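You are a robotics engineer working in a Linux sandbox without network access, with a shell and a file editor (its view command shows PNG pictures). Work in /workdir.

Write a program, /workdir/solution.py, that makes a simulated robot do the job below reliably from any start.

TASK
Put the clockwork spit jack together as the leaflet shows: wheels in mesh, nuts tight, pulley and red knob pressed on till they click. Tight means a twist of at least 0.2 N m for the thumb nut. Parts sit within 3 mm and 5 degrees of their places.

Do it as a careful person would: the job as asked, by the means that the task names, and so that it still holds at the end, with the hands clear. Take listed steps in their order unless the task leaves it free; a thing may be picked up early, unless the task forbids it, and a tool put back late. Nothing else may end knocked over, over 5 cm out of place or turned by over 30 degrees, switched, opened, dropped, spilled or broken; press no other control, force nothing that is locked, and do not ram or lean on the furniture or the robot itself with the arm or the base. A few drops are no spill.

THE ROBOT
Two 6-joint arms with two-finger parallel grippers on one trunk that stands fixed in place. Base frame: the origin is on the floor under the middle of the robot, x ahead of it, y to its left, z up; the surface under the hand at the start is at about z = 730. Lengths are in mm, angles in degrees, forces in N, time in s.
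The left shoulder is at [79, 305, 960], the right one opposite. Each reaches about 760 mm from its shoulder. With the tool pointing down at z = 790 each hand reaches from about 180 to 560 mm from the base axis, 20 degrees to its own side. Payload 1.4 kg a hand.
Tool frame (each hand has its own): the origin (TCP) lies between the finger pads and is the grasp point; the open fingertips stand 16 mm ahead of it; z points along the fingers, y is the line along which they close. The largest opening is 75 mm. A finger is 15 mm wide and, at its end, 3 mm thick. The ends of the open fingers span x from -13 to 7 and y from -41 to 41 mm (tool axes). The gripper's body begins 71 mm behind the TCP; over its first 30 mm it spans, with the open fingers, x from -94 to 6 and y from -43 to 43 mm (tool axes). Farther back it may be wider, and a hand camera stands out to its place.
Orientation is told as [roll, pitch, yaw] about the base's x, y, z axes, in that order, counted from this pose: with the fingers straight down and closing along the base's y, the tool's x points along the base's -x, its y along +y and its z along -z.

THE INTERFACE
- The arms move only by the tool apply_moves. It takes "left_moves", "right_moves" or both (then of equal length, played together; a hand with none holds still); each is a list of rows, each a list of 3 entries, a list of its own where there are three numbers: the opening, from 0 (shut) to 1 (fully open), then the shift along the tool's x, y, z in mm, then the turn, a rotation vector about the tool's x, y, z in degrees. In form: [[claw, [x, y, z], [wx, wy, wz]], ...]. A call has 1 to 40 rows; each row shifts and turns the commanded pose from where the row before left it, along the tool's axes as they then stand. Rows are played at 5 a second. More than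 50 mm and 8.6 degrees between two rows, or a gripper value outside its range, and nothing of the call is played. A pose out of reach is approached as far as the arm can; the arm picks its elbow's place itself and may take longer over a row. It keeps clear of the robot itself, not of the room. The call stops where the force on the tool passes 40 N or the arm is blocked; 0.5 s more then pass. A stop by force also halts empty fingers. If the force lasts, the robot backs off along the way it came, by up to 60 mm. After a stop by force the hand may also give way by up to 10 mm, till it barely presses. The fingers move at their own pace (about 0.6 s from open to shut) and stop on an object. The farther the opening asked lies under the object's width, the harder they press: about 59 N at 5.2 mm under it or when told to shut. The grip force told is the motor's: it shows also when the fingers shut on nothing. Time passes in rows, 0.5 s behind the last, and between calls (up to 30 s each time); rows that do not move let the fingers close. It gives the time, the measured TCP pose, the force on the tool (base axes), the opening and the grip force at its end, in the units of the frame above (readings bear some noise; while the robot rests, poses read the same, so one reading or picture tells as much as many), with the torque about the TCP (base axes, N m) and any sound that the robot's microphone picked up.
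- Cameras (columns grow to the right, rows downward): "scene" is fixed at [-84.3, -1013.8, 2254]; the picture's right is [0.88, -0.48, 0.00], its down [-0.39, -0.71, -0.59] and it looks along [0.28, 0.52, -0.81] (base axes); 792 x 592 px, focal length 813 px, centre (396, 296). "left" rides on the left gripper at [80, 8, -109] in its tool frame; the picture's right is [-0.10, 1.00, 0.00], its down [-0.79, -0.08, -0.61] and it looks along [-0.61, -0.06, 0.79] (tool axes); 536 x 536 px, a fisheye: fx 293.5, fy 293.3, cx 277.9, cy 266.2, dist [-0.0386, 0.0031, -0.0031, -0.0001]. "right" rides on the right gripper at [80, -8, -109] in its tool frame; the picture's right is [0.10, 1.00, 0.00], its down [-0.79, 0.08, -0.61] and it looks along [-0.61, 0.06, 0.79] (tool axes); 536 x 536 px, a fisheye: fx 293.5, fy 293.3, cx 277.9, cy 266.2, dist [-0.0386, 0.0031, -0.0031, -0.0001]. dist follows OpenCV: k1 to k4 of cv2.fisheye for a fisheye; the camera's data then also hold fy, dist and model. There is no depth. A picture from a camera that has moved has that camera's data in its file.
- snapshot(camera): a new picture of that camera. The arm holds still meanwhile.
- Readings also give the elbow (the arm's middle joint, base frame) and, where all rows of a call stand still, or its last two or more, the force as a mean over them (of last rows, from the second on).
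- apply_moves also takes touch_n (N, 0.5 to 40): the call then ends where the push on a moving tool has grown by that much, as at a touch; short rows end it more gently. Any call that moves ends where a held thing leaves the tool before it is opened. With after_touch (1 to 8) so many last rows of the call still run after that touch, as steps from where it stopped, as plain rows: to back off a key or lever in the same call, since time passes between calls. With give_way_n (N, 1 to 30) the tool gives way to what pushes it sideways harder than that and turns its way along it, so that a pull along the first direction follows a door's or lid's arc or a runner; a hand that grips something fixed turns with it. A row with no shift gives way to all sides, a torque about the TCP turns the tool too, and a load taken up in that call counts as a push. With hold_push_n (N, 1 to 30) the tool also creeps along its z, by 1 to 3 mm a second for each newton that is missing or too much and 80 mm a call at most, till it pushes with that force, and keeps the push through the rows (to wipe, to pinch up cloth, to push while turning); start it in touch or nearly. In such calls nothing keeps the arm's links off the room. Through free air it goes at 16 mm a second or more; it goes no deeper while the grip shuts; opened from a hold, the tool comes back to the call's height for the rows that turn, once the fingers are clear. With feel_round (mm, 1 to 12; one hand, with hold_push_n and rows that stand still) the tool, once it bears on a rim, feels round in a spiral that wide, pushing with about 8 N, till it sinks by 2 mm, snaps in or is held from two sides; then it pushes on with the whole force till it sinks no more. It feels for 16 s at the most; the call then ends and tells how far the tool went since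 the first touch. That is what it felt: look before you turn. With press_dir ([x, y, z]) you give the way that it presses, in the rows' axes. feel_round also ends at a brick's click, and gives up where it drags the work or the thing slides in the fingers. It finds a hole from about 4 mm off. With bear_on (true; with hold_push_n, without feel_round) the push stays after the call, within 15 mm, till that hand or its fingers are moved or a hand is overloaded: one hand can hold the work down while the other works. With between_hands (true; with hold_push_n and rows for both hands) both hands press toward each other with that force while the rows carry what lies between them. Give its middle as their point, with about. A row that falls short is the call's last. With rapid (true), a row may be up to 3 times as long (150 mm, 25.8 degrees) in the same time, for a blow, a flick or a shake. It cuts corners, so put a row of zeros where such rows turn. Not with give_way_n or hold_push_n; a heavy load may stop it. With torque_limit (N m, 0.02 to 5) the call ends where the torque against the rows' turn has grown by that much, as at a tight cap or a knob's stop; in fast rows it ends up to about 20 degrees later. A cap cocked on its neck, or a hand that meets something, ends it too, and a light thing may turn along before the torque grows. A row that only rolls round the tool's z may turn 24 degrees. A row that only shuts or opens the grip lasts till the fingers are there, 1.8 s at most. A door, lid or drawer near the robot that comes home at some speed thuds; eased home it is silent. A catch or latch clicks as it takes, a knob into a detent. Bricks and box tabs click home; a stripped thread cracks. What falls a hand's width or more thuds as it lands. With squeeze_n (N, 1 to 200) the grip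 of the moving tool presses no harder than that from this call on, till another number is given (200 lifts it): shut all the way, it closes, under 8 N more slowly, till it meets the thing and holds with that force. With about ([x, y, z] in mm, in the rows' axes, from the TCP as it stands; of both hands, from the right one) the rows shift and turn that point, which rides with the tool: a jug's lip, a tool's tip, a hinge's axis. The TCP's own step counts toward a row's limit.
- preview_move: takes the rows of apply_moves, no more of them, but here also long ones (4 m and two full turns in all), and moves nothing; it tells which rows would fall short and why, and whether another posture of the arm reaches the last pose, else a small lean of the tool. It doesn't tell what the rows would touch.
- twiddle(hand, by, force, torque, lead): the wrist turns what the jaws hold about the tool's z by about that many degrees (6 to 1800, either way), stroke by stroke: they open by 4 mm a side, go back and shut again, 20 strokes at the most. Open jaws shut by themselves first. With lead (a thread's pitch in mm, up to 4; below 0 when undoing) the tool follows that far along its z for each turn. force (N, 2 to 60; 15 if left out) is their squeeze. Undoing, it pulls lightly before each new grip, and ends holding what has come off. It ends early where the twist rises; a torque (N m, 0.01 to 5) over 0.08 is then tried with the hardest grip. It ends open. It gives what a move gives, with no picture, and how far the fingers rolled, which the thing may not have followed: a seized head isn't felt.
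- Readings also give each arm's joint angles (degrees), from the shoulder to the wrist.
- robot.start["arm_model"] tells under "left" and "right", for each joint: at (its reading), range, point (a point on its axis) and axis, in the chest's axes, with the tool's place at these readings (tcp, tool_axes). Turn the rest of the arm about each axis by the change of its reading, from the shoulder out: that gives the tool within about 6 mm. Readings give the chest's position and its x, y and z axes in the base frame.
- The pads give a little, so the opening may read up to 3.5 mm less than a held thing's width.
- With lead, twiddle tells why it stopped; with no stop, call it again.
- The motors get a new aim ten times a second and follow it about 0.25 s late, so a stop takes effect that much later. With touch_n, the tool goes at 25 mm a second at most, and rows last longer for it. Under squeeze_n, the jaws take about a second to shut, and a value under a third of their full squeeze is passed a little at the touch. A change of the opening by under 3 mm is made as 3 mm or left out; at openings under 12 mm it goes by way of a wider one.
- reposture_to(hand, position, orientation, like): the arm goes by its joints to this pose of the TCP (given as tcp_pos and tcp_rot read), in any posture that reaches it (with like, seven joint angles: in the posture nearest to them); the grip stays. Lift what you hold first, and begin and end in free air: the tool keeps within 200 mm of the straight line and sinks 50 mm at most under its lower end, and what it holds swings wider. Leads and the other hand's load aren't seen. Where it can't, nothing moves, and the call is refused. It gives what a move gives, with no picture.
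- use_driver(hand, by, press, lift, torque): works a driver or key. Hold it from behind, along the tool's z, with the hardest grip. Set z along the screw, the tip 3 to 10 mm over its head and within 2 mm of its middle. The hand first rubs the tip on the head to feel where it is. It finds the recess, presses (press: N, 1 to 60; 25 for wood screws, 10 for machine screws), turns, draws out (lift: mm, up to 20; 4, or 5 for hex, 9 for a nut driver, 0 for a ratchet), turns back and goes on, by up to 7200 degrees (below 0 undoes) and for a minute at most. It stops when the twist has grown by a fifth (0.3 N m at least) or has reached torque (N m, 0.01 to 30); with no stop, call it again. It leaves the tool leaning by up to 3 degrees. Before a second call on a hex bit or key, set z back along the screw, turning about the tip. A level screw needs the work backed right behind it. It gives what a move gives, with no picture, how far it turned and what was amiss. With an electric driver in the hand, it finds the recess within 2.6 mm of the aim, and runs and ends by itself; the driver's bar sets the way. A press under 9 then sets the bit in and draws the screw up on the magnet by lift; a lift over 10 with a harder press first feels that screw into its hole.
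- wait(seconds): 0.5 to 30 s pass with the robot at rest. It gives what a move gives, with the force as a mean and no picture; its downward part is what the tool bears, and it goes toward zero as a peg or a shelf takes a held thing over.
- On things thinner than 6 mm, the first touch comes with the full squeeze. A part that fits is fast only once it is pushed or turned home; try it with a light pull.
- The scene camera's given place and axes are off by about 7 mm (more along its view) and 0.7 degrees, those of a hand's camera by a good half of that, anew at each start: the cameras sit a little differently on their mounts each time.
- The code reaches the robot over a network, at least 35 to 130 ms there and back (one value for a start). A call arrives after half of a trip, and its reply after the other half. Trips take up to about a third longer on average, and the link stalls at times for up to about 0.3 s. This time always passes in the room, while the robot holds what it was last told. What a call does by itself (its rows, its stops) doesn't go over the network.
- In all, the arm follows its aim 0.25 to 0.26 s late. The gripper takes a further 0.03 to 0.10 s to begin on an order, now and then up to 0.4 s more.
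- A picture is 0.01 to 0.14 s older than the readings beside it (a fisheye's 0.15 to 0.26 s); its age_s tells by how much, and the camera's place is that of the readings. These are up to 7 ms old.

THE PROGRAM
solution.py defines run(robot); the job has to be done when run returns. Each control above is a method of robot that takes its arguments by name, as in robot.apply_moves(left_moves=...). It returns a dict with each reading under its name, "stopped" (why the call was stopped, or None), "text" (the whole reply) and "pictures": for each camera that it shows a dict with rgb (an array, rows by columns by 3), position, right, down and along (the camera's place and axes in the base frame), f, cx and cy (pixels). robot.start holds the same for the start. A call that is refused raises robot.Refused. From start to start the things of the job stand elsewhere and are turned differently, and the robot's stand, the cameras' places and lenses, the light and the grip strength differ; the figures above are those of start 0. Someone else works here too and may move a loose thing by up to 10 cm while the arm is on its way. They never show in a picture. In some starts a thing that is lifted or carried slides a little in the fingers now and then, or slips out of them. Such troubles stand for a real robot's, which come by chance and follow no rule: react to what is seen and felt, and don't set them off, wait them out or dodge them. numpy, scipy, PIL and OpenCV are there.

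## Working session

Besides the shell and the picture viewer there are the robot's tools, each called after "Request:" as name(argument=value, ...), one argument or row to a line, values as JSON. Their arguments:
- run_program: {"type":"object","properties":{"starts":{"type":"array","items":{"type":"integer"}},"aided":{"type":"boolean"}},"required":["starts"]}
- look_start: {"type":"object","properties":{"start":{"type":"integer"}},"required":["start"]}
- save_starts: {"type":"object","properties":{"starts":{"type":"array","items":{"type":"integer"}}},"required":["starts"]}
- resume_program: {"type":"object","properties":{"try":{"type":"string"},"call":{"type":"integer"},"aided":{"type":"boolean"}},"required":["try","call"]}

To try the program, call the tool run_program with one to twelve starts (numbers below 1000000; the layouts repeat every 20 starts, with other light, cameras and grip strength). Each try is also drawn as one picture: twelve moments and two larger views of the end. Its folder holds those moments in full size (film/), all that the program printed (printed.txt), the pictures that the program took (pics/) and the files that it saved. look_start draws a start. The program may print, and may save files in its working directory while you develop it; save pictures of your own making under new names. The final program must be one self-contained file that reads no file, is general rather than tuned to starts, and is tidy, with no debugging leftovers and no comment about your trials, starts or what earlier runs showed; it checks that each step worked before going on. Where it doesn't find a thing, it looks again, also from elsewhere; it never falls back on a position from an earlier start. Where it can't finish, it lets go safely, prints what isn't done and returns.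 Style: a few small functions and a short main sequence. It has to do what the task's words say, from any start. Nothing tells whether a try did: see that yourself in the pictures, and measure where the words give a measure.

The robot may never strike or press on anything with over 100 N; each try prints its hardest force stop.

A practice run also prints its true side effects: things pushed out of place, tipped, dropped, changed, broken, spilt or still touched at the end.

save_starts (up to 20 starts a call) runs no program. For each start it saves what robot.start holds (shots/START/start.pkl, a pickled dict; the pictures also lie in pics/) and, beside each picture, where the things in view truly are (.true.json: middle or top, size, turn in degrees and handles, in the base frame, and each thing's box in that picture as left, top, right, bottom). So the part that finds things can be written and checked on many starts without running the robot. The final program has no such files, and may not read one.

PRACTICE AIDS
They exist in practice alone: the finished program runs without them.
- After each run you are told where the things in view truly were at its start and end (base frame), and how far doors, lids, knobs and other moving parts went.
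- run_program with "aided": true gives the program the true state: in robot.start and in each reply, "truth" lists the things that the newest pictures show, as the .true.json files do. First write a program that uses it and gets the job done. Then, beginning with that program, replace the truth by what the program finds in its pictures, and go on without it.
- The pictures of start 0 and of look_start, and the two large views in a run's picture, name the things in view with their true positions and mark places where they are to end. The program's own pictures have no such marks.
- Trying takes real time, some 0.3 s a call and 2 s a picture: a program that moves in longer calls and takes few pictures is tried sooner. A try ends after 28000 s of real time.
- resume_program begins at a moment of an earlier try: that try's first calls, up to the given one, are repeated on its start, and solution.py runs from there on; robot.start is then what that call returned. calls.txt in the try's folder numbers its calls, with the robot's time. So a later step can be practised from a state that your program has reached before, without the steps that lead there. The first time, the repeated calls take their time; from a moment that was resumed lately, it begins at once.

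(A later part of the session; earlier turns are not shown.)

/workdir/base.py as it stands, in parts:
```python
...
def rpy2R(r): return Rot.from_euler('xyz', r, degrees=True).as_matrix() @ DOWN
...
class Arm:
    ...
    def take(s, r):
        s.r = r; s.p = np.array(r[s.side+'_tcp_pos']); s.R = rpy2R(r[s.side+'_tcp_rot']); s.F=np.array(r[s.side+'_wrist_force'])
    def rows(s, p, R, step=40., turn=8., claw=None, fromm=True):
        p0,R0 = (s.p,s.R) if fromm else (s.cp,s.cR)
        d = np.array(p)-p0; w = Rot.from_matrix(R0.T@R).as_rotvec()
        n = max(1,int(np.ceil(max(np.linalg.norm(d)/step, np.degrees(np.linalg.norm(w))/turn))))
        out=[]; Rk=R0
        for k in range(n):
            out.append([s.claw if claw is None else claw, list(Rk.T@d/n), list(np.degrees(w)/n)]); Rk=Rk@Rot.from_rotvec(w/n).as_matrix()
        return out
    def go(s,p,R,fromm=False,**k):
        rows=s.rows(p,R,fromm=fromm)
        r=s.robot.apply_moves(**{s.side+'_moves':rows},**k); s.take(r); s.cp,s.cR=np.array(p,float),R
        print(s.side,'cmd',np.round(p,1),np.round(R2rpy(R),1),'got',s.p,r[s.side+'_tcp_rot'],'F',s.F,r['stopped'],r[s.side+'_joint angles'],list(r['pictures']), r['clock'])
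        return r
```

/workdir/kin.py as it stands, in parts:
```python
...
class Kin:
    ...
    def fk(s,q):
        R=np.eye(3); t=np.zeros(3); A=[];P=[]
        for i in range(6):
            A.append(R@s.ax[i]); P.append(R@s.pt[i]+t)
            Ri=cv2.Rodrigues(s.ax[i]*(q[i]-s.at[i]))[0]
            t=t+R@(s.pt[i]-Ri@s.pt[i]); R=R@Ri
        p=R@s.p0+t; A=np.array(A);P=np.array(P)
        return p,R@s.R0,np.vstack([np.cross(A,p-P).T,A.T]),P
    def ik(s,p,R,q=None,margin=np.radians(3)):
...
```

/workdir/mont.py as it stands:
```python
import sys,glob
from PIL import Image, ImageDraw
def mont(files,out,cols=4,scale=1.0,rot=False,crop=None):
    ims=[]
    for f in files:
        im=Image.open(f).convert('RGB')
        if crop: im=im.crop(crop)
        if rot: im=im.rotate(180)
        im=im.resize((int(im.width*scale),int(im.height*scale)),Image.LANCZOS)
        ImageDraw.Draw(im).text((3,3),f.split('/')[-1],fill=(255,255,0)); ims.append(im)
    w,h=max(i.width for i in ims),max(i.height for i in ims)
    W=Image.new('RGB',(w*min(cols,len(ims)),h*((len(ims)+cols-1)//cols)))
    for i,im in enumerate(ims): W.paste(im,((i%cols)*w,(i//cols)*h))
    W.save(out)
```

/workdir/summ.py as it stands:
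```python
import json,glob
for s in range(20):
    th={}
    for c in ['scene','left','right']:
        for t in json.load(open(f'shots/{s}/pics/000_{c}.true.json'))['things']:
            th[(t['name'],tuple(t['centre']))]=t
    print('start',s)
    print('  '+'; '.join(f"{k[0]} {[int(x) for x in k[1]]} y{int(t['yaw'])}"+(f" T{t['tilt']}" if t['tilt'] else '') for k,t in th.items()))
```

```bash
cd /workdir; head -c 1200 runs/004_start0/printed.txt; echo; grep cmd runs/004_start0/printed.txt | head -13; python3 -c "
from mont import *
mont(sorted(glob.glob('runs/004_start0/pics/*_right.png'))[1:13],'v/m.png',rot=True,scale=1,crop=(40,0,500,400))
mont(sorted(glob.glob('runs/004_start0/pics/*_left.png'))[1:13],'v/m2.png',rot=True,scale=1,crop=(40,0,500,400))"
```

```text
[{'name': 'jack frame', 'centre': [506.0, -123.0, 790.0], 'size': [216.0, 116.0, 95.0], 'yaw': -90.0, 'tilt': 0, 'foot_top_z': [742.0, 837.0]}, {'name': 'spring barrel', 'centre': [534.0, 59.0, 769.0], 'size': [68.0, 68.0, 55.0], 'yaw': 95.0, 'tilt': 0, 'foot_top_z': [742.0, 797.0]}, {'name': 'large wheel', 'centre': [504.0, 150.0, 777.0], 'size': [56.0, 55.0, 71.0], 'yaw': 170.0, 'tilt': 0, 'foot_top_z': [742.0, 813.0]}, {'name': 'small wheel', 'centre': [356.0, 267.0, 757.0], 'size': [48.0, 47.0, 55.0], 'yaw': 138.0, 'tilt': 0, 'foot_top_z': [730.0, 785.0]}, {'name': 'fan fly', 'centre': [454.0, 313.0, 769.0], 'size': [42.0, 21.0, 55.0], 'yaw': -59.0, 'tilt': 0, 'foot_top_z': [742.0, 797.0]}, {'name': 'steel pillar', 'centre': [509.0, 269.0, 770.0], 'size': [16.0, 16.0, 56.0], 'yaw': 65.0, 'tilt': 0, 'foot_top_z': [742.0, 798.0]}, {'name': 'steel pillar', 'centre': [563.0, 271.0, 770.0], 'size': [16.0, 16.0, 56.0], 'yaw': -155.0, 'tilt': 0, 'foot_top_z': [742.0, 798.0]}, {'name': 'steel pillar', 'centre':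 [336.0, 195.0, 737.0], 'size': [16.0, 16.0, 56.0], 'yaw': -91.0, 'tilt': 90, 'foot_top_z': [727.0, 748.0]}, {'name': 'brass bridge', 'centre': [534.0, -449.0, 776.0], 'size': [2
right cmd [ 520 -123  900] [  0. -20.   0.] got [ 522.6 -127.8  903.4] [0.4, -20.2, -0.1] F [1.4 1.3 0. ] None [20.9, 43.6, 0.0, 61.7, 55.7, 96.8, 19.9] [] 2.2
right cmd [ 560 -160  880] [  0. -30.   0.] got [ 558.8 -160.6  867. ] [-0.2, -28.2, -0.3] F [4.1 1.7 1. ] None [17.0, 42.9, 0.0, 73.0, 37.1, 98.2, 15.3] [] 3.2
right cmd [ 480 -123  860] [  0. -30.   0.] got [ 480.  -125.   854.5] [-0.2, -29.0, 0.6] F [ 3.4  1.5 -0.5] None [24.9, 30.1, 0.0, 97.3, 25.9, 101.7, 21.6] [] 4.4
right cmd [ 500 -200  870] [ 0.  0. 60.] got [ 499.2 -197.8  873.4] [-0.3, -0.7, 60.0] F [-3.9  0.5 -1.1] None [16.9, 51.7, 0.0, 54.2, 73.4, 89.8, -43.1] [] 6.8
right cmd [ 540 -449  850] [  0. -15.   0.] got [ 540.3 -449.9  855.6] [-0.6, -15.4, 0.7] F [ 2.3 -1.2  0.8] None [-17.2, 52.9, 0.0, 55.5, 56.7, 85.9, -17.3] [] 9.2
right cmd [ 520 -400  810] [  0. -10.   0.] got [ 520.3 -400.8  808.8] [0.6, -9.6, 0.2] F [ 5.  -1.2 -0.4] None [-12.1, 53.2, 0.0, 65.6, 52.0, 87.3, -12.2] [] 10.2
right cmd [ 520 -500  820] [  0. -10.   0.] got [ 521.1 -499.6  824.9] [-0.4, -10.4, -0.2] F [-4.7  2.7 -0.6] None [-22.7, 60.6, 0.0, 47.7, 61.8, 86.4, -22.2] [] 11.4
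right cmd [ 440 -300  810] [0. 0. 0.] got [ 438.7 -300.8  805.5] [0.4, 0.9, 0.0] F [ 3.  -0.3 -1.1] None [-0.3, 42.7, 0.0, 86.7, 51.5, 89.6, -0.3] [] 13.3
right cmd [ 440 -380  810] [0. 0. 0.] got [ 441.5 -377.5  812.2] [0.0, -0.7, -0.3] F [-2.3  0.5 -0.1] None [-10.4, 42.6, 0.0, 84.8, 51.9, 89.8, -10.1] [] 14.3
right cmd [ 430 -470  800] [0. 0. 0.] got [ 432.3 -467.3  803.5] [-0.4, -0.6, -0.1] F [-2.3  2.2  0.3] None [-21.8, 46.8, 0.0, 79.4, 53.0, 90.1, -21.7] [] 15.5
right cmd [ 420 -540  790] [0. 0. 0.] got [ 420.7 -538.3  794.3] [-0.7, -0.5, -0.2] F [-3.7  1.8  0.4] None [-30.4, 52.4, 0.0, 71.2, 55.5, 90.3, -30.2] [] 16.5
right cmd [ 400 -440  790] [  0. -35.   0.] got [ 398.3 -442.9  788.4] [-0.4, -34.1, 0.0] F [ 1.8 -0.7 -0.3] None [-26.7, 20.9, 0.0, 132.7, -4.9, 75.8, -22.6] [] 18.1
right cmd [ 400 -330  800] [  0. -35.   0.] got [ 400.1 -331.   797.7] [0.0, -34.1, 0.2] F [ 2.7 -0.1 -0.3] None [-6.3, 13.9, 0.0, 140.4, -8.2, 86.3, -5.4] [] 19.4
```

View /workdir/v/m.png

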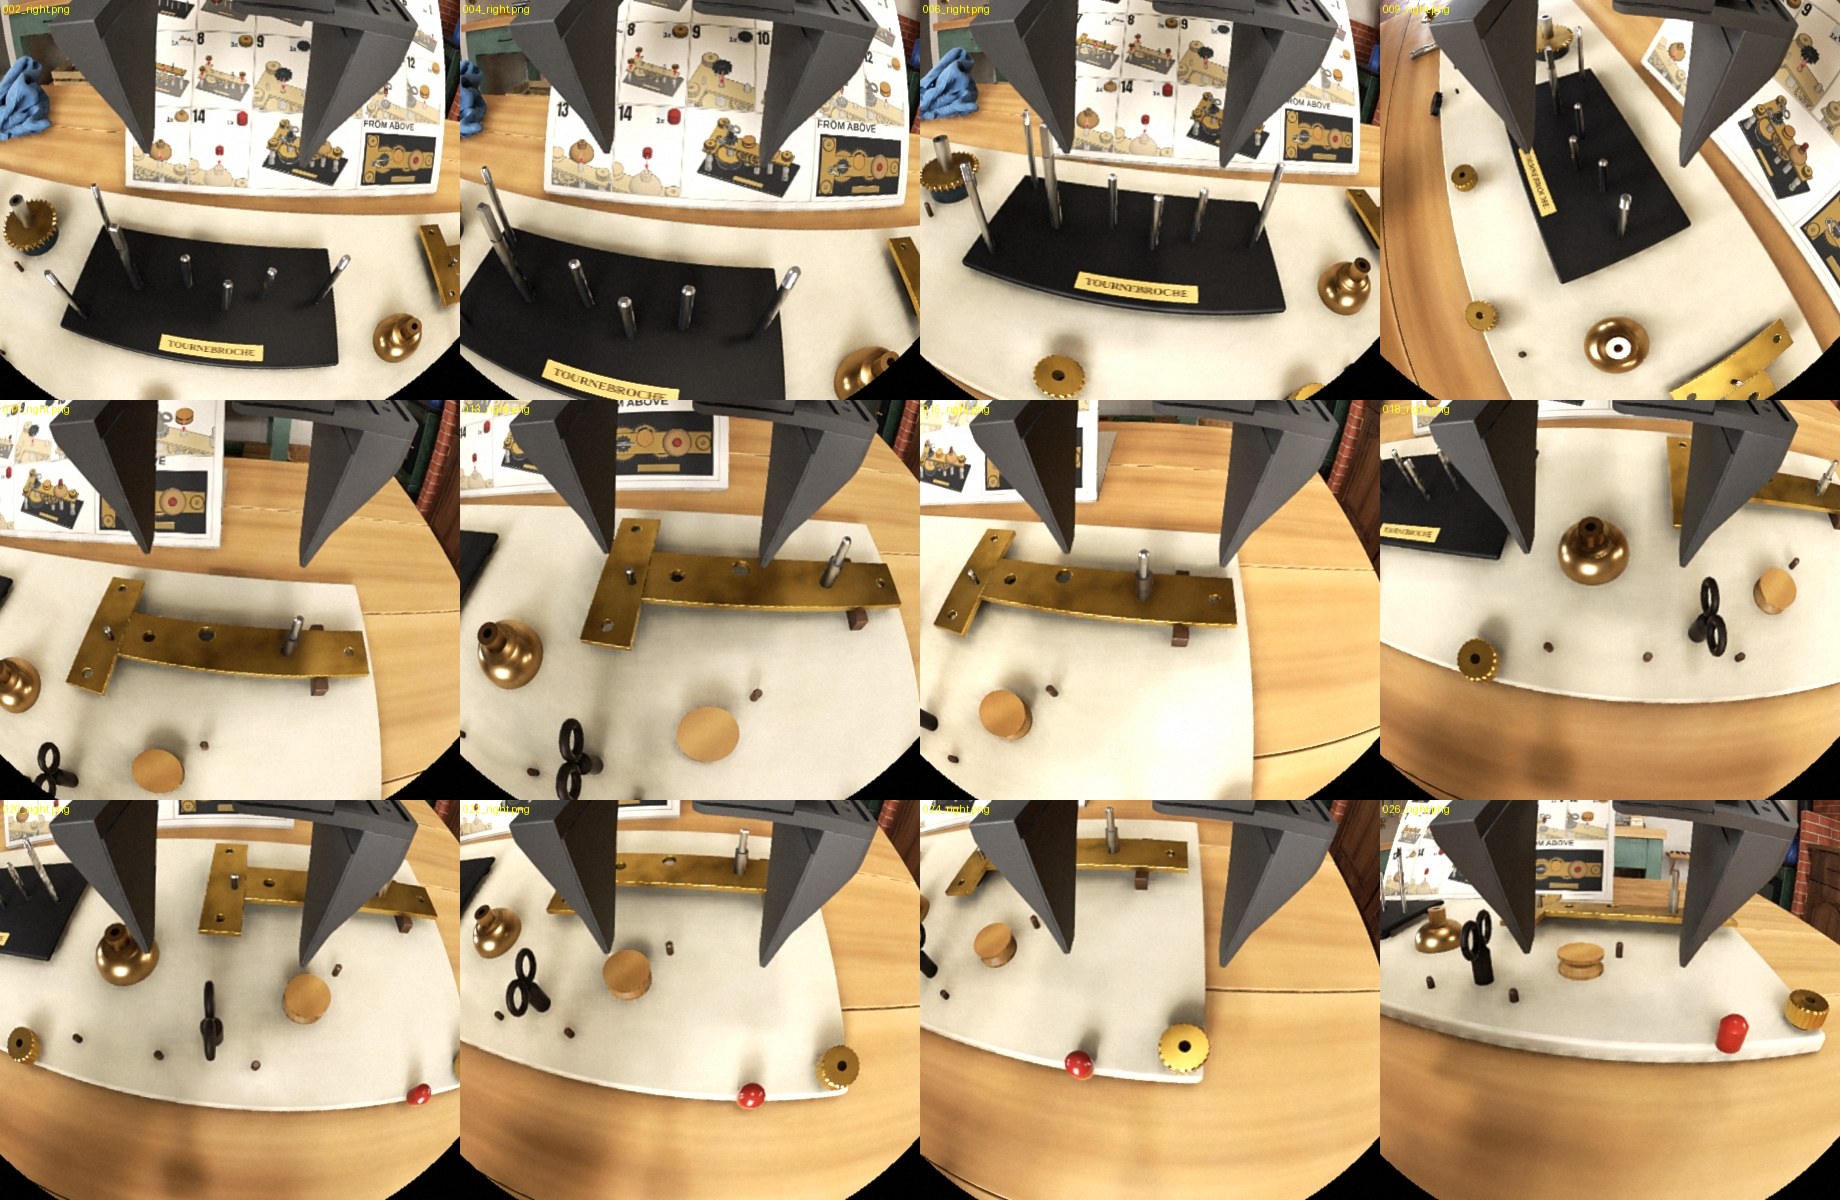

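View /workdir/v/m2.png

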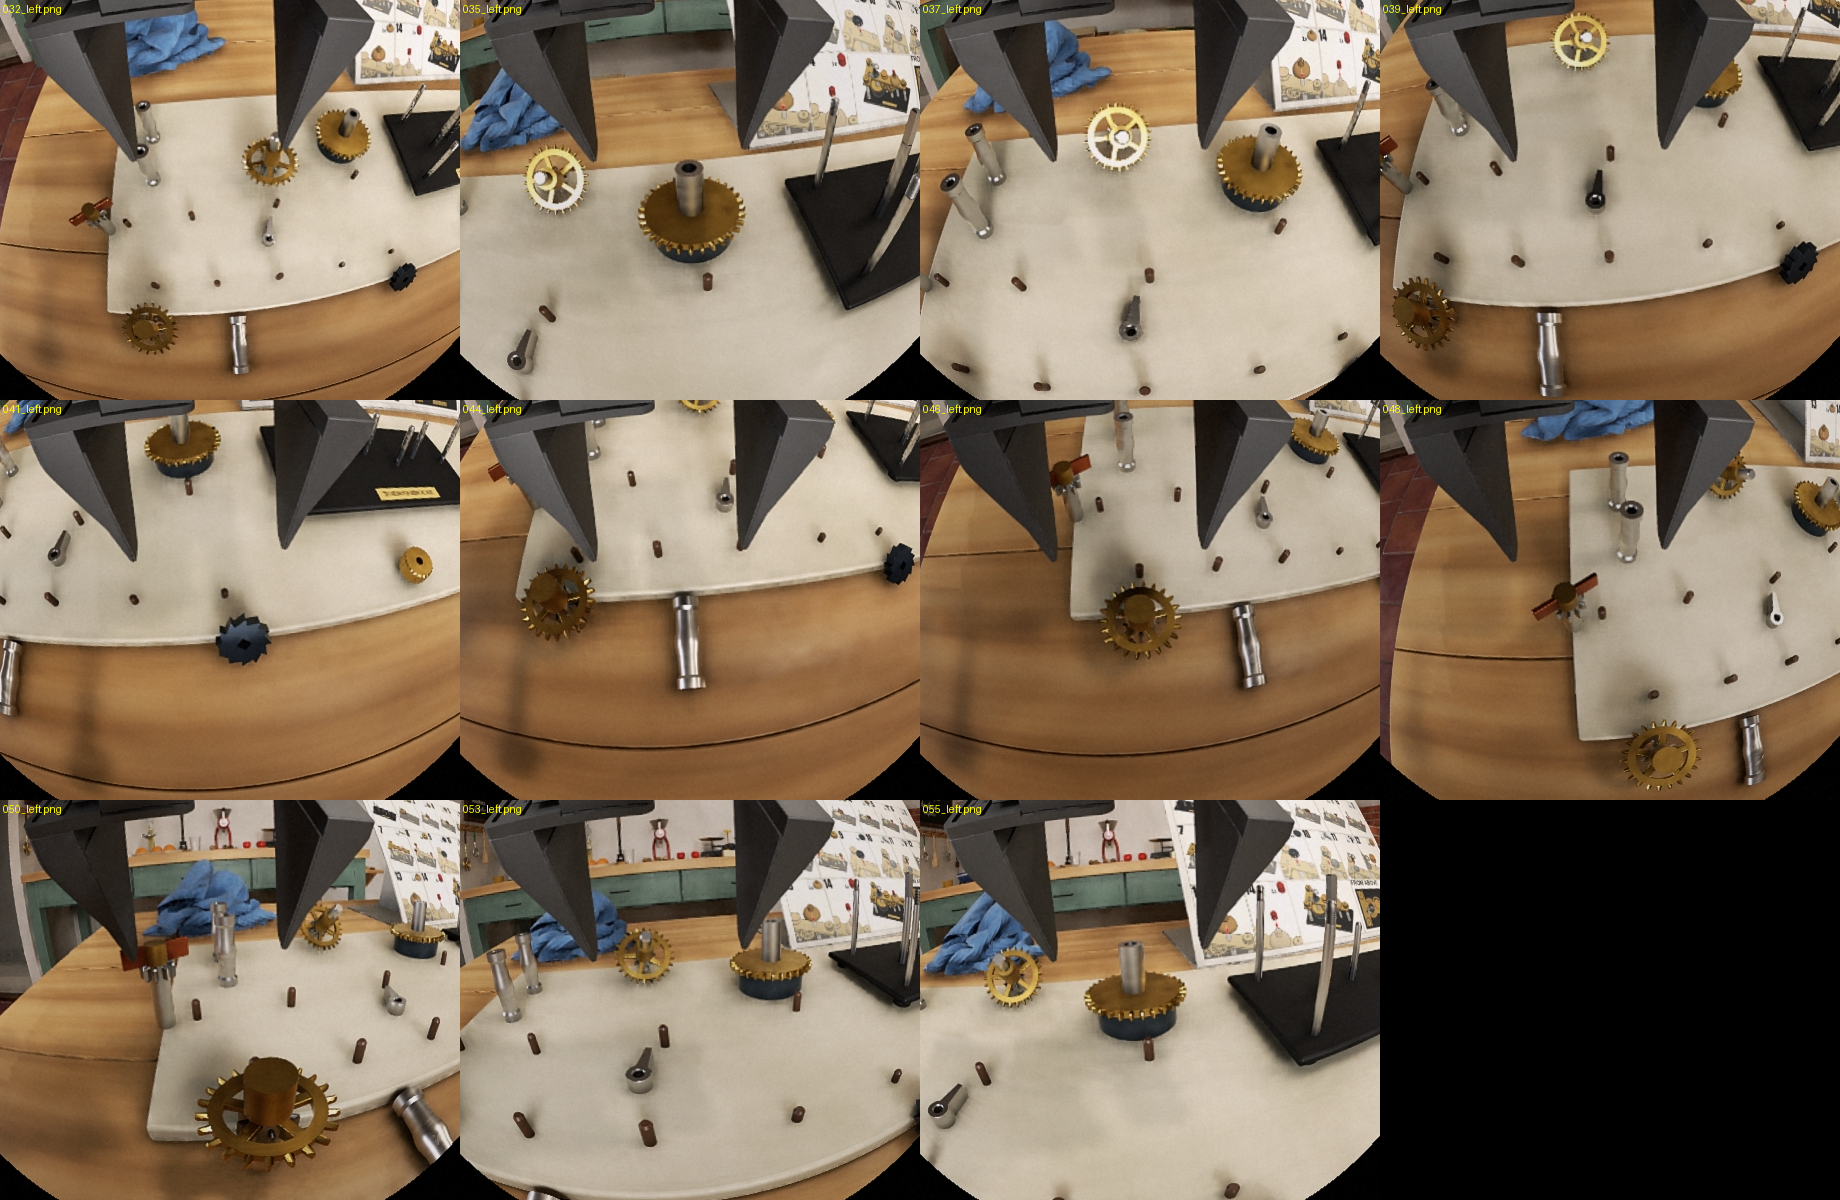

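```bash
cd /workdir
cat base.py > solution.py; sed -n '4,/^if __name__/p' kin.py | head -n -1 >> solution.py; cat >> solution.py <<'E'
def run(robot):
    import os
    print(os.getcwd(), os.cpu_count(), time.time(), os.uname())
    a=Arm(robot,'right'); k=Kin(robot.start['arm_model']['right'])
    log=[]
    def rec(tag):
        q,ok=k.ik(a.cp,a.cR); log.append((tag,np.degrees(q),np.array(a.r['right_joint angles'])[J],a.cp.copy(),a.cR.copy(),a.p.copy(),a.R.copy(),a.F.copy(),a.r['right_torque'],a.r['clock']))
    rng=np.random.default_rng(1)
    rec('start')
    def goq(q,tag,extra=0):
        p,R,_,_=k.fk(q); rows=a.rows(p,R,fromm=False)+[[1,[0,0,0],[0,0,0]]]*extra
        a.take(robot.apply_moves(right_moves=rows)); a.cp,a.cR=p,R; rec(tag)
    for P,pit in [([400,-250,900],0),([560,-200,920],-30)]:
        q0,_=k.ik(np.array(P),rpy2R([0,pit,0]))
        goq(q0,'home')
        a.take(robot.wait(seconds=2)); rec('wait')
        for s in [0.3,0.6,0.9,1.2,1.5,1.8,2.1,2.4,2.1,1.8,1.5,1.2,0.9,0.6,0.3,0,-0.3,-0.6,-0.9,-1.2,0,1.2,0,-1.2,2,0,-2,0]:
            goq(q0+np.radians(s),'s%.1f'%s)
    print(time.time())
    pickle.dump(log,open('log.pkl','wb'))
E
```

```text
(no output)
```

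Request:
run_program(
  starts=[0,1,2,3],
)

```text
start 0: the program ran to its end; ended at 52 s after 60 calls; force stops 0; side effects: none; picture: runs/005_start0/film.png
truly, at the start (base frame, mm): jack frame middle [506.0, -123.0, 790.0], turned -90.0 degrees; spring barrel middle [534.0, 59.0, 769.0], turned 95.0 degrees; large wheel middle [504.0, 150.0, 777.0], turned 170.0 degrees; small wheel middle [356.0, 267.0, 757.0], turned 138.0 degrees; fan fly middle [454.0, 313.0, 769.0], turned -59.0 degrees; steel pillar middle [509.0, 269.0, 770.0], turned 65.0 degrees; steel pillar middle [563.0, 271.0, 770.0], turned -155.0 degrees; steel pillar middle [336.0, 195.0, 737.0], turned -91.0 degrees; brass bridge middle [534.0, -449.0, 776.0], turned -90.0 degrees; ratchet middle [365.0, 27.0, 745.0], turned -48.0 degrees; steel pawl middle [442.0, 158.0, 746.0], turned -13.0 degrees; winding key middle [413.0, -364.0, 763.0], turned -173.0 degrees; bronze bell middle [466.0, -293.0, 757.0], turned -90.0 degrees; thumb nut middle [378.0, -236.0, 749.0], turned -47.0 degrees; thumb nut middle [384.0, -552.0, 749.0], turned -147.0 degrees; thumb nut middle [394.0, -105.0, 749.0], turned 161.0 degrees
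truly, at the end (base frame, mm): jack frame middle [506.0, -123.0, 790.0], turned -90.0 degrees; spring barrel middle [534.0, 59.0, 769.0], turned 95.0 degrees; large wheel middle [504.0, 150.0, 777.0], turned 170.0 degrees; small wheel middle [356.0, 267.0, 757.0], turned 138.0 degrees; fan fly middle [454.0, 313.0, 769.0], turned -59.0 degrees; steel pillar middle [509.0, 269.0, 770.0], turned 65.0 degrees; steel pillar middle [563.0, 271.0, 770.0], turned -155.0 degrees; steel pillar middle [336.0, 195.0, 737.0], turned -91.0 degrees; brass bridge middle [534.0, -449.0, 776.0], turned -90.0 degrees; ratchet middle [365.0, 27.0, 745.0], turned -48.0 degrees; steel pawl middle [442.0, 158.0, 746.0], turned -13.0 degrees; winding key middle [413.0, -364.0, 763.0], turned -173.0 degrees; bronze bell middle [466.0, -293.0, 757.0], turned -90.0 degrees; thumb nut middle [378.0, -236.0, 749.0], turned -47.0 degrees; thumb nut middle [384.0, -552.0, 749.0], turned -147.0 degrees; thumb nut middle [394.0, -105.0, 749.0], turned 161.0 degrees
/workdir/runs/005_start0 2 1798390880.4495242 posix.uname_result(sysname='Linux', nodename='vm', release='7.3.0-fc-v793', version='#1 SMP PREEMPT_DYNAMIC Tue Jan  1 00:00:00 UTC 1980', machine='x86_64')
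1798390899.0591447

start 1: the program ran to its end; ended at 54 s after 60 calls; force stops 0; side effects: none; picture: runs/005_start1/film.png
truly, at the start (base frame, mm): jack frame middle [576.0, 194.0, 790.0], turned 87.0 degrees; spring barrel middle [570.0, 363.0, 769.0], turned -173.0 degrees; large wheel middle [474.0, 625.0, 766.0], turned -105.0 degrees; small wheel middle [618.0, 475.0, 769.0], turned 92.0 degrees; fan fly middle [427.0, 269.0, 769.0], turned 142.0 degrees; steel pillar middle [382.0, 573.0, 737.0], turned -90.0 degrees; steel pillar middle [408.0, 533.0, 758.0], turned 79.0 degrees; steel pillar middle [499.0, 444.0, 770.0], turned 3.0 degrees; brass bridge middle [584.0, -149.0, 776.0], turned -90.0 degrees; ratchet middle [546.0, 549.0, 746.0], turned 139.0 degrees; steel pawl middle [470.0, 118.0, 746.0], turned 179.0 degrees; winding key middle [496.0, -19.0, 763.0], turned 46.0 degrees; bronze bell middle [440.0, 180.0, 757.0], turned -22.0 degrees; thumb nut middle [497.0, -110.0, 749.0], turned -172.0 degrees; thumb nut middle [423.0, -106.0, 749.0], turned 66.0 degrees; thumb nut middle [430.0, 78.0, 749.0], turned 178.0 degrees
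truly, at the end (base frame, mm): jack frame middle [576.0, 194.0, 790.0], turned 87.0 degrees; spring barrel middle [570.0, 363.0, 769.0], turned -173.0 degrees; large wheel middle [474.0, 625.0, 766.0], turned -105.0 degrees; small wheel middle [618.0, 475.0, 769.0], turned 92.0 degrees; fan fly middle [427.0, 269.0, 769.0], turned 142.0 degrees; steel pillar middle [382.0, 573.0, 737.0], turned -90.0 degrees; steel pillar middle [408.0, 533.0, 758.0], turned 79.0 degrees; steel pillar middle [499.0, 444.0, 770.0], turned 3.0 degrees; brass bridge middle [584.0, -149.0, 776.0], turned -90.0 degrees; ratchet middle [546.0, 549.0, 746.0], turned 139.0 degrees; steel pawl middle [470.0, 118.0, 746.0], turned 179.0 degrees; winding key middle [496.0, -19.0, 763.0], turned 46.0 degrees; bronze bell middle [440.0, 180.0, 757.0], turned -22.0 degrees; thumb nut middle [497.0, -110.0, 749.0], turned -172.0 degrees; thumb nut middle [423.0, -106.0, 749.0], turned 66.0 degrees; thumb nut middle [430.0, 78.0, 749.0], turned 178.0 degrees
/workdir/runs/005_start1 2 1798390880.3697717 posix.uname_result(sysname='Linux', nodename='vm', release='7.3.0-fc-v793', version='#1 SMP PREEMPT_DYNAMIC Tue Jan  1 00:00:00 UTC 1980', machine='x86_64')
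1798390899.059036

start 2: the program ran to its end; ended at 52 s after 60 calls; force stops 0; side effects: none; picture: runs/005_start2/film.png
truly, at the start (base frame, mm): jack frame middle [556.0, 27.0, 790.0], turned -90.0 degrees; spring barrel middle [616.0, 216.0, 769.0], turned -46.0 degrees; large wheel middle [519.0, 297.0, 777.0], turned -90.0 degrees; small wheel middle [420.0, 345.0, 769.0], turned -72.0 degrees; fan fly middle [461.0, 243.0, 769.0], turned -71.0 degrees; steel pillar middle [456.0, 93.0, 770.0], turned -90.0 degrees; steel pillar middle [609.0, 309.0, 770.0], turned -137.0 degrees; steel pillar middle [385.0, 248.0, 737.0], turned 93.0 degrees; brass bridge middle [584.0, -299.0, 776.0], turned -90.0 degrees; ratchet middle [422.0, 462.0, 746.0], turned 139.0 degrees; steel pawl middle [426.0, 61.0, 746.0], turned 9.0 degrees; winding key middle [467.0, -297.0, 763.0], turned -143.0 degrees; bronze bell middle [516.0, -143.0, 757.0], turned -90.0 degrees; thumb nut middle [407.0, 1.0, 740.0], turned 162.0 degrees; thumb nut middle [411.0, -421.0, 740.0], turned 48.0 degrees; thumb nut middle [444.0, -196.0, 751.0], turned 160.0 degrees
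truly, at the end (base frame, mm): jack frame middle [556.0, 27.0, 790.0], turned -90.0 degrees; spring barrel middle [616.0, 216.0, 769.0], turned -46.0 degrees; large wheel middle [519.0, 297.0, 777.0], turned -90.0 degrees; small wheel middle [420.0, 345.0, 769.0], turned -72.0 degrees; fan fly middle [461.0, 243.0, 769.0], turned -71.0 degrees; steel pillar middle [456.0, 93.0, 770.0], turned -90.0 degrees; steel pillar middle [609.0, 309.0, 770.0], turned -137.0 degrees; steel pillar middle [385.0, 248.0, 737.0], turned 93.0 degrees; brass bridge middle [584.0, -299.0, 776.0], turned -90.0 degrees; ratchet middle [422.0, 462.0, 746.0], turned 139.0 degrees; steel pawl middle [426.0, 61.0, 746.0], turned 9.0 degrees; winding key middle [467.0, -297.0, 763.0], turned -143.0 degrees; bronze bell middle [516.0, -143.0, 757.0], turned -90.0 degrees; thumb nut middle [407.0, 1.0, 740.0], turned 162.0 degrees; thumb nut middle [411.0, -421.0, 740.0], turned 48.0 degrees; thumb nut middle [444.0, -196.0, 751.0], turned 160.0 degrees
/workdir/runs/005_start2 2 1798390880.667318 posix.uname_result(sysname='Linux', nodename='vm', release='7.3.0-fc-v793', version='#1 SMP PREEMPT_DYNAMIC Tue Jan  1 00:00:00 UTC 1980', machine='x86_64')
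1798390899.0786724

start 3: the program ran to its end; ended at 51 s after 60 calls; force stops 0; side effects: none; picture: runs/005_start3/film.png
truly, at the start (base frame, mm): jack frame middle [506.0, -23.0, 790.0], turned -90.0 degrees; spring barrel middle [519.0, 151.0, 769.0], turned 139.0 degrees; large wheel middle [443.0, 257.0, 777.0], turned -45.0 degrees; small wheel middle [444.0, 337.0, 769.0], turned -180.0 degrees; fan fly middle [542.0, 409.0, 769.0], turned -144.0 degrees; steel pillar middle [519.0, 352.0, 770.0], turned -171.0 degrees; steel pillar middle [563.0, 225.0, 770.0], turned 158.0 degrees; steel pillar middle [326.0, 278.0, 737.0], turned -88.0 degrees; brass bridge middle [534.0, -349.0, 776.0], turned -90.0 degrees; ratchet middle [356.0, 337.0, 741.0], turned -74.0 degrees; steel pawl middle [385.0, 407.0, 746.0], turned -30.0 degrees; winding key middle [379.0, -233.0, 763.0], turned -82.0 degrees; bronze bell middle [389.0, -47.0, 757.0], turned 131.0 degrees; thumb nut middle [455.0, -371.0, 749.0], turned -10.0 degrees; thumb nut middle [380.0, 52.0, 749.0], turned 75.0 degrees; thumb nut middle [453.0, -499.0, 737.0], turned -103.0 degrees
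truly, at the end (base frame, mm): jack frame middle [506.0, -23.0, 790.0], turned -90.0 degrees; spring barrel middle [519.0, 151.0, 769.0], turned 139.0 degrees; large wheel middle [443.0, 257.0, 777.0], turned -45.0 degrees; small wheel middle [444.0, 337.0, 769.0], turned -180.0 degrees; fan fly middle [542.0, 409.0, 769.0], turned -144.0 degrees; steel pillar middle [519.0, 352.0, 770.0], turned -171.0 degrees; steel pillar middle [563.0, 225.0, 770.0], turned 158.0 degrees; steel pillar middle [326.0, 278.0, 737.0], turned -88.0 degrees; brass bridge middle [534.0, -349.0, 776.0], turned -90.0 degrees; ratchet middle [356.0, 337.0, 741.0], turned -74.0 degrees; steel pawl middle [385.0, 407.0, 746.0], turned -30.0 degrees; winding key middle [379.0, -233.0, 763.0], turned -82.0 degrees; bronze bell middle [389.0, -47.0, 757.0], turned 131.0 degrees; thumb nut middle [455.0, -371.0, 749.0], turned -10.0 degrees; thumb nut middle [380.0, 52.0, 749.0], turned 75.0 degrees; thumb nut middle [453.0, -499.0, 737.0], turned -103.0 degrees
/workdir/runs/005_start3 2 1798390879.9536002 posix.uname_result(sysname='Linux', nodename='vm', release='7.3.0-fc-v793', version='#1 SMP PREEMPT_DYNAMIC Tue Jan  1 00:00:00 UTC 1980', machine='x86_64')
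1798390898.6955285
```

```bash
cd /workdir; python3 - <<'E'
import pickle,numpy as np
np.set_printoptions(precision=2,suppress=True,linewidth=200)
for st in [0]:
  L=pickle.load(open(f'runs/005_start{st}/log.pkl','rb'))
  for t,qc,qm,cp,cR,p,R,F,T,c in L: print(t,qc-qm,cp-p,F,T)
for st in [1,2,3]:
  L=pickle.load(open(f'runs/005_start{st}/log.pkl','rb'))
  print(st)
  for t,qc,qm,cp,cR,p,R,F,T,c in L:
     if t in('s2.4','s-1.2'): print(t,qc-qm,cp-p,F,T)
E
```

```text
start [ 0.03 -0.07  0.04 -0.06  0.08  0.03] [0. 0. 0.] [ 0.5 -0.8  0. ] [0.01, -0.01, 0.01]
home [-0.29  0.36 -0.06 -0.61  0.2  -0.49] [ 2.89 -2.6  -2.  ] [-2.2  0.9 -0.8] [0.03, -0.01, -0.02]
wait [-0.29  0.36 -0.06 -0.61  0.2  -0.49] [ 2.69 -2.5  -2.1 ] [-2.2  0.6 -1.2] [-0.01, 0.03, -0.02]
s0.3 [-0.09  0.36  0.24 -0.41  0.3  -0.29] [ 0.35 -1.67 -3.33] [-3.6 -0.4 -1.2] [0.04, -0.03, -0.02]
s0.6 [ 0.11  0.56  0.54 -0.01  0.5   0.01] [-2.92 -1.38 -4.9 ] [-0.7 -0.1  0.6] [0.0, 0.0, 0.02]
s0.9 [0.21 0.56 0.24 0.19 0.5  0.21] [-3.2  -0.22 -3.9 ] [-0.6 -0.8  1.2] [0.05, -0.01, 0.03]
s1.2 [0.31 0.66 0.14 0.29 0.5  0.41] [-3.09  0.2  -4.25] [-0.1 -0.7  0.9] [0.06, -0.05, 0.01]
s1.5 [0.01 0.76 0.45 0.39 0.3  0.21] [-4.49 -1.32 -4.94] [-0.2  0.   0.7] [0.02, -0.01, 0.0]
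s1.8 [0.21 0.66 0.35 0.39 0.3  0.41] [-4.31 -0.17 -4.16] [ 0.4 -0.5  0.7] [0.02, -0.01, 0.01]
s2.1 [0.31 0.56 0.35 0.19 0.4  0.61] [-3.43  0.44 -4.03] [-1.  -1.2  0.2] [0.02, -0.02, 0.03]
s2.4 [0.21 0.36 0.65 0.19 0.4  0.11] [-4.87 -0.58 -3.63] [-0.7 -0.8  0. ] [0.01, -0.02, 0.01]
s2.1 [ 0.11  0.06  0.35 -0.11  0.2  -0.19] [-1.53 -0.06 -1.13] [ 1.9  0.3 -0.2] [-0.04, 0.04, -0.04]
s1.8 [-0.19 -0.24  0.05 -0.31 -0.1  -0.39] [ 1.49 -0.77  1.04] [-0.2  0.3  1. ] [-0.02, -0.01, -0.06]
s1.5 [-0.39 -0.54 -0.05 -0.41 -0.3  -0.39] [ 2.41 -1.12  2.56] [ 2.2  0.9 -1.8] [-0.02, 0.05, -0.06]
s1.2 [-0.49 -0.84 -0.26 -0.41 -0.4  -0.59] [ 4.51 -1.2   4.95] [-1.4 -0.4 -1. ] [-0.03, 0.0, -0.02]
s0.9 [-0.39 -0.94 -0.36 -0.41 -0.4  -0.59] [ 4.8  -0.92  5.8 ] [0.2 0.1 0. ] [-0.02, 0.03, -0.03]
s0.6 [-0.39 -0.84 -0.66 -0.31 -0.5  -0.69] [ 5.68 -0.18  6.5 ] [-2.  -0.6 -1.5] [-0.03, 0.0, 0.03]
s0.3 [-0.29 -0.94 -0.06 -0.41 -0.4  -0.39] [ 3.55 -0.57  5.17] [ 3.  1. -1.] [-0.04, 0.03, -0.01]
s0.0 [-0.29 -0.94 -0.36 -0.41 -0.4  -0.49] [ 4.79 -0.4   6.3 ] [ 0.6  0.9 -1.4] [-0.03, 0.01, -0.03]
s-0.3 [-0.29 -1.14 -0.06 -0.61 -0.4  -0.59] [ 4.12 -0.66  6.38] [-0.8 -0.6 -1. ] [-0.02, 0.01, -0.08]
s-0.6 [-0.29 -1.14 -0.16 -0.51 -0.3  -0.39] [ 4.23 -0.76  6.43] [1.1 0.8 0. ] [-0.03, 0.05, -0.03]
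s-0.9 [-0.19 -1.04 -0.16 -0.61 -0.3  -0.49] [ 4.52 -0.2   6.44] [ 3.8  0.4 -0.5] [0.0, 0.02, 0.01]
s-1.2 [-0.29 -1.04 -0.16 -0.51 -0.3  -0.29] [ 4.29 -0.86  6.5 ] [ 2.1  0.1 -1.1] [-0.02, 0.01, -0.06]
s0.0 [0.51 0.06 0.64 0.29 0.4  0.41] [-4.81  2.   -2.5 ] [-0.2  0.3  0.4] [0.01, -0.04, 0.0]
s1.2 [0.41 0.76 0.44 0.39 0.5  0.51] [-4.99  0.6  -5.05] [ 0.8 -0.4  0.5] [0.01, -0.04, 0.01]
s0.0 [-0.39 -0.44 -0.36 -0.31 -0.3  -0.29] [ 3.89 -1.3   3.5 ] [-2.4  0.2 -0.4] [-0.03, 0.0, -0.04]
s-1.2 [-0.09 -1.04 -0.56 -0.31 -0.3  -0.29] [4.89 0.54 7.9 ] [ 0.4  0.8 -1.1] [-0.04, 0.07, -0.05]
s2.0 [0.21 0.76 0.25 0.39 0.4  0.51] [-4.13 -0.22 -4.41] [1.7 0.  0.4] [0.02, 0.04, 0.02]
s0.0 [-0.29 -1.04 -0.86 -0.31 -0.3  -0.19] [6.89 0.3  8.8 ] [ 0.   1.  -1.6] [-0.04, 0.01, -0.04]
s-2.0 [-0.29 -1.04 -0.26 -0.51 -0.6  -0.49] [ 4.13 -0.15  6.87] [-2.3  0.7 -1.5] [-0.03, -0.04, -0.04]
s0.0 [0.51 0.86 0.04 0.59 0.4  0.51] [-3.51  1.6  -4.4 ] [ 0.1 -0.7  1.1] [-0.01, 0.0, 0.04]
home [ 0.39  0.68  0.14 -0.94  0.46  0.27] [ 2.2  2.7 -5. ] [ 1.1 -0.1  0.3] [-0.02, 0.05, 0.1]
wait [ 0.39  0.58  0.24 -0.84  0.36  0.27] [ 1.8  2.9 -5.3] [ 0.  -1.   0.1] [0.0, 0.03, 0.02]
s0.3 [ 0.29  0.58  0.34 -0.44  0.46  0.57] [-0.46  1.59 -6.55] [-3.6 -0.4 -0.4] [-0.01, -0.03, 0.06]
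s0.6 [0.29 0.88 0.04 0.16 0.26 0.47] [-1.96  2.13 -8.15] [ 0.7 -0.2  1. ] [0.02, 0.06, 0.06]
s0.9 [ 0.39  0.98 -0.36  0.56  0.46  0.37] [-1.71  1.94 -7.29] [-3.5 -0.4 -0.6] [0.0, -0.01, 0.0]
s1.2 [ 0.39  0.88 -0.06  0.46  0.26  0.27] [-2.91  2.   -7.27] [ 0.6 -0.7  0.5] [0.03, -0.01, 0.04]
s1.5 [0.29 1.08 0.14 0.46 0.26 0.57] [ -3.85   1.32 -10.29] [ 0.8 -0.4  1.3] [0.02, 0.03, 0.03]
s1.8 [ 0.49  1.08 -0.36  0.56  0.56  0.47] [-2.34  2.2  -7.46] [-2.1 -1.6  0.4] [0.03, 0.03, 0.01]
s2.1 [0.39 0.78 0.14 0.16 0.36 0.37] [-2.67  1.74 -7.37] [1.7 0.2 1.1] [-0.02, -0.01, -0.01]
s2.4 [0.39 0.98 0.44 0.36 0.46 0.67] [ -4.53   1.13 -10.32] [1.8 0.4 0.3] [0.02, -0.01, 0.0]
s2.1 [ 0.19  0.48  0.14 -0.24  0.16  0.27] [-0.37  0.94 -4.67] [-2.6 -2.  -1.2] [0.0, -0.02, 0.03]
s1.8 [ 0.09  0.28 -0.16 -0.54  0.06 -0.03] [ 2.36  1.3  -1.06] [-1.   0.  -0.4] [-0.04, 0.0, -0.03]
s1.5 [-0.21 -0.02 -0.36 -0.34 -0.24 -0.23] [ 3.45 -0.08  2.61] [-1.8  0.3 -0.2] [0.0, -0.02, 0.0]
s1.2 [-0.41 -0.32  0.24 -0.64 -0.54 -0.53] [ 2.09 -1.9   1.63] [-1.6 -0.6 -1. ] [0.0, 0.02, -0.03]
s0.9 [-0.31 -0.52  0.24 -0.44 -0.34 -0.33] [ 1.49 -1.26  3.51] [ 3.4  1.5 -0.6] [0.0, 0.04, -0.03]
s0.6 [-0.41 -0.82 -0.06 -0.54 -0.44 -0.23] [ 3.84 -1.37  7.45] [ 2.2  0.7 -0.4] [-0.04, 0.07, 0.0]
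s0.3 [-0.41 -1.02 -0.06 -0.74 -0.44 -0.43] [ 4.44 -1.31 10.05] [ 0.4  1.8 -0.6] [-0.02, 0.03, -0.04]
s0.0 [-0.31 -1.12 -0.26 -0.34 -0.44 -0.33] [ 3.4 -1.3 11.6] [-2.2 -1.1 -2.3] [0.02, -0.06, 0.01]
s-0.3 [-0.21 -1.12 -0.06 -0.54 -0.24 -0.53] [ 3.2  -0.83 10.71] [ 2.4  0.5 -0.3] [-0.07, -0.01, -0.04]
s-0.6 [-0.31 -1.22 -0.16 -0.74 -0.34 -0.53] [ 4.76 -0.89 12.47] [ 2.   0.9 -1.1] [-0.05, 0.03, -0.04]
s-0.9 [-0.21 -1.12 -0.26 -0.64 -0.14 -0.33] [ 4.56 -0.9  11.88] [ 2.6  1.4 -0.6] [0.02, -0.03, -0.05]
s-1.2 [-0.21 -1.22 -0.16 -0.74 -0.34 -0.63] [ 4.7  -0.74 13.15] [-1.1  0.  -1. ] [0.01, 0.0, -0.05]
s0.0 [ 0.39 -0.12  1.04 -0.34  0.26  0.27] [-3.3  2.3 -4.3] [-2.2 -1.3 -0.8] [0.02, 0.0, 0.02]
s1.2 [ 0.29  0.58  1.34 -0.14  0.46  0.37] [ -5.91   0.   -11.67] [-0.6  0.6  0.2] [0.01, 0.0, 0.03]
s0.0 [-0.61 -0.62  0.04 -0.34 -0.54 -0.43] [ 2.1 -3.5  5.2] [ 3.5  0.7 -0.3] [-0.01, 0.0, -0.01]
s-1.2 [-0.31 -1.42  0.14 -0.84 -0.44 -0.63] [ 3.6  -1.44 12.55] [-1.3 -0.1  0.1] [-0.01, 0.0, -0.01]
s2.0 [0.39 0.98 0.64 0.46 0.46 0.37] [ -6.05   0.46 -11.94] [-0.1  0.1  1.5] [-0.02, 0.0, 0.04]
s0.0 [-0.21 -0.82 -0.96 -0.44  0.06 -0.43] [ 7.2 -0.4 12.8] [ 1.8  0.1 -1.3] [0.0, 0.05, -0.02]
s-2.0 [-0.21 -0.62 -0.16 -0.44 -0.54 -0.33] [ 2.52 -0.54  7.28] [4.7 1.2 1. ] [-0.02, 0.08, -0.05]
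s0.0 [ 0.49  0.88  1.14 -0.14  0.46  0.37] [ -5.5   2.3 -14.4] [2.4 0.4 0.3] [0.0, 0.04, 0.04]
1
s2.4 [0.32 0.67 0.05 0.28 0.3  0.32] [-2.26  0.72 -3.04] [-1.6 -0.7 -0.2] [0.04, -0.01, 0.03]
s-1.2 [-0.28 -0.94 -0.15 -0.52 -0.6  -0.58] [ 3.89 -0.16  6.2 ] [-2.4  0.5 -1.1] [0.01, -0.03, -0.02]
s-1.2 [-0.28 -0.84 -0.65 -0.32 -0.5  -0.48] [5.29 0.34 7.  ] [-2.4  0.1 -1.2] [0.0, 0.01, -0.06]
s2.4 [0.19 0.59 0.23 0.25 0.16 0.18] [-3.13  0.63 -6.72] [-2.1 -1.4  0.1] [0.01, 0.0, 0.02]
s-1.2 [-0.31 -1.01 -0.17 -0.55 -0.34 -0.42] [ 3.6  -1.34 10.84] [0.9 0.3 0. ] [0.0, 0.01, 0.0]
s-1.2 [-0.41 -1.41 -0.07 -0.55 -0.44 -0.62] [ 3.9  -2.44 13.54] [ 0.5 -0.7 -1.9] [-0.02, 0.01, 0.0]
2
s2.4 [ 0.13  0.27  0.22 -0.    0.4   0.43] [-1.76 -0.38 -2.52] [-1.6 -0.7  0.2] [0.0, 0.02, 0.03]
s-1.2 [-0.37 -0.93 -0.38 -0.5  -0.7  -0.57] [ 4.9  -0.56  6.9 ] [-0.8  0.2 -1.3] [-0.01, -0.01, -0.03]
s-1.2 [-0.27 -0.83 -0.78 -0.2  -0.3  -0.67] [ 5.5  -0.46  7.4 ] [ 1.4  0.6 -1.7] [-0.05, 0.06, 0.0]
s2.4 [0.2  0.69 0.33 0.15 0.36 0.28] [-3.54  0.22 -7.91] [3.3 0.  0.8] [0.04, 0.0, 0.04]
s-1.2 [-0.3  -1.11 -0.47 -0.65 -0.54 -0.52] [ 5.2  -0.84 12.94] [ 0.6  0.  -1.8] [0.0, 0.03, -0.04]
s-1.2 [-0.2  -1.31 -0.17 -0.75 -0.44 -0.22] [ 4.5   0.26 13.84] [-1.   0.3 -1.1] [0.0, -0.04, 0.0]
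3
s2.4 [0.22 0.47 0.64 0.19 0.5  0.32] [-4.77 -0.58 -4.33] [-0.8  0.2  0.8] [0.03, 0.02, 0.01]
s-1.2 [-0.38 -0.73 -0.86 -0.01 -0.4  -0.68] [ 5.1  -1.06  7.4 ] [-0.2  0.1 -0.6] [-0.05, -0.02, 0.0]
s-1.2 [-0.08 -0.73 -0.36 -0.81 -0.3  -0.38] [6.2  0.64 5.5 ] [-0.2  0.  -1.4] [-0.02, -0.01, -0.01]
s2.4 [0.3  0.76 0.38 0.12 0.47 0.37] [-3.45  0.52 -8.32] [0.4 0.4 0.9] [0.02, 0.06, 0.0]
s-1.2 [-0.3  -1.33  0.17 -0.57 -0.43 -0.43] [ 2.49 -1.04 11.44] [ 0.2  1.4 -1.5] [0.01, 0.0, -0.04]
s-1.2 [-0.2  -0.93 -0.83 -0.47 -0.53 -0.33] [ 5.89  0.56 14.14] [-0.8  0.1 -0.9] [-0.01, -0.03, -0.01]
```

```bash
cd /workdir; cat base.py > solution.py; sed -n '4,/^if __name__/p' kin.py | head -n -1 >> solution.py; cat >> solution.py <<'E'
def run(robot):
    fr=[t for t in robot.start['truth'] if t['name']=='jack frame'][0]; c=np.array(fr['centre'])
    rng=np.random.default_rng(int(c[0]+c[1]))
    log=[]
    for side,sg in (('right',-1),('left',1)):
        a=Arm(robot,side); k=Kin(robot.start['arm_model'][side]); home=(a.p.copy(),a.R.copy())
        o=Arm(robot,'left' if side=='right' else 'right')
        if side=='right': o.go([250,480,950],rpy2R([0,0,20]))
        else: a.take(last); a.cp,a.cR=np.array([250,480,950.]),rpy2R([0,0,20])
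        poses=[]
        while len(poses)<30:
            p=np.array([rng.uniform(300,600),rng.uniform(c[1]-250,c[1]+250),rng.uniform(875,980)])
            az=np.arctan2(p[1]-300*sg,p[0]-60)
            R=Rot.from_euler('z',az+rng.normal()*0.3).as_matrix()@Rot.from_euler('y',rng.uniform(-45,15),degrees=True).as_matrix()@rpy2R([0,0,rng.uniform(-70,70)])
            cam=p+R@[80,0,-109]; d=R.T@(c-cam); dist=np.linalg.norm(d); d/=dist
            if cam[2]<890 or dist>330 or d@[-0.3,0,0.954]<0.87: continue
            if p[1]*sg<-80 or (p+R@[-94,0,-71])[0]>640: continue
            q,ok=k.ik(p,R,margin=np.radians(10))
            if ok: poses.append((q,p,R))
        cur=k.at
        while poses:
            i=int(np.argmin([np.abs(q-cur).sum() for q,_,_ in poses])); q,p,R=poses.pop(i)
            n=int(np.ceil(np.abs(q-cur).max()/np.radians(4.5)))
            rows=[]
            for j in range(1,n+1):
                pp,RR,_,_=k.fk(cur+(q-cur)*j/n); pp[2]=max(pp[2],875)
                rows+=a.rows(pp,RR,fromm=False); a.cp,a.cR=pp,RR
            while rows:
                r=robot.apply_moves(**{side+'_moves':rows[:40]}); rows=rows[40:]
            cur=q
            robot.wait(seconds=0.5)
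            r=robot.snapshot(camera=side); last=r
            log.append((side,q,{kk:v for kk,v in r.items()}))
        if side=='right': a.go([250,-480,950],rpy2R([0,0,-20])); last=a.r
    pickle.dump((robot.start,log),open('log.pkl','wb'))
E
```

```text
(no output)
```

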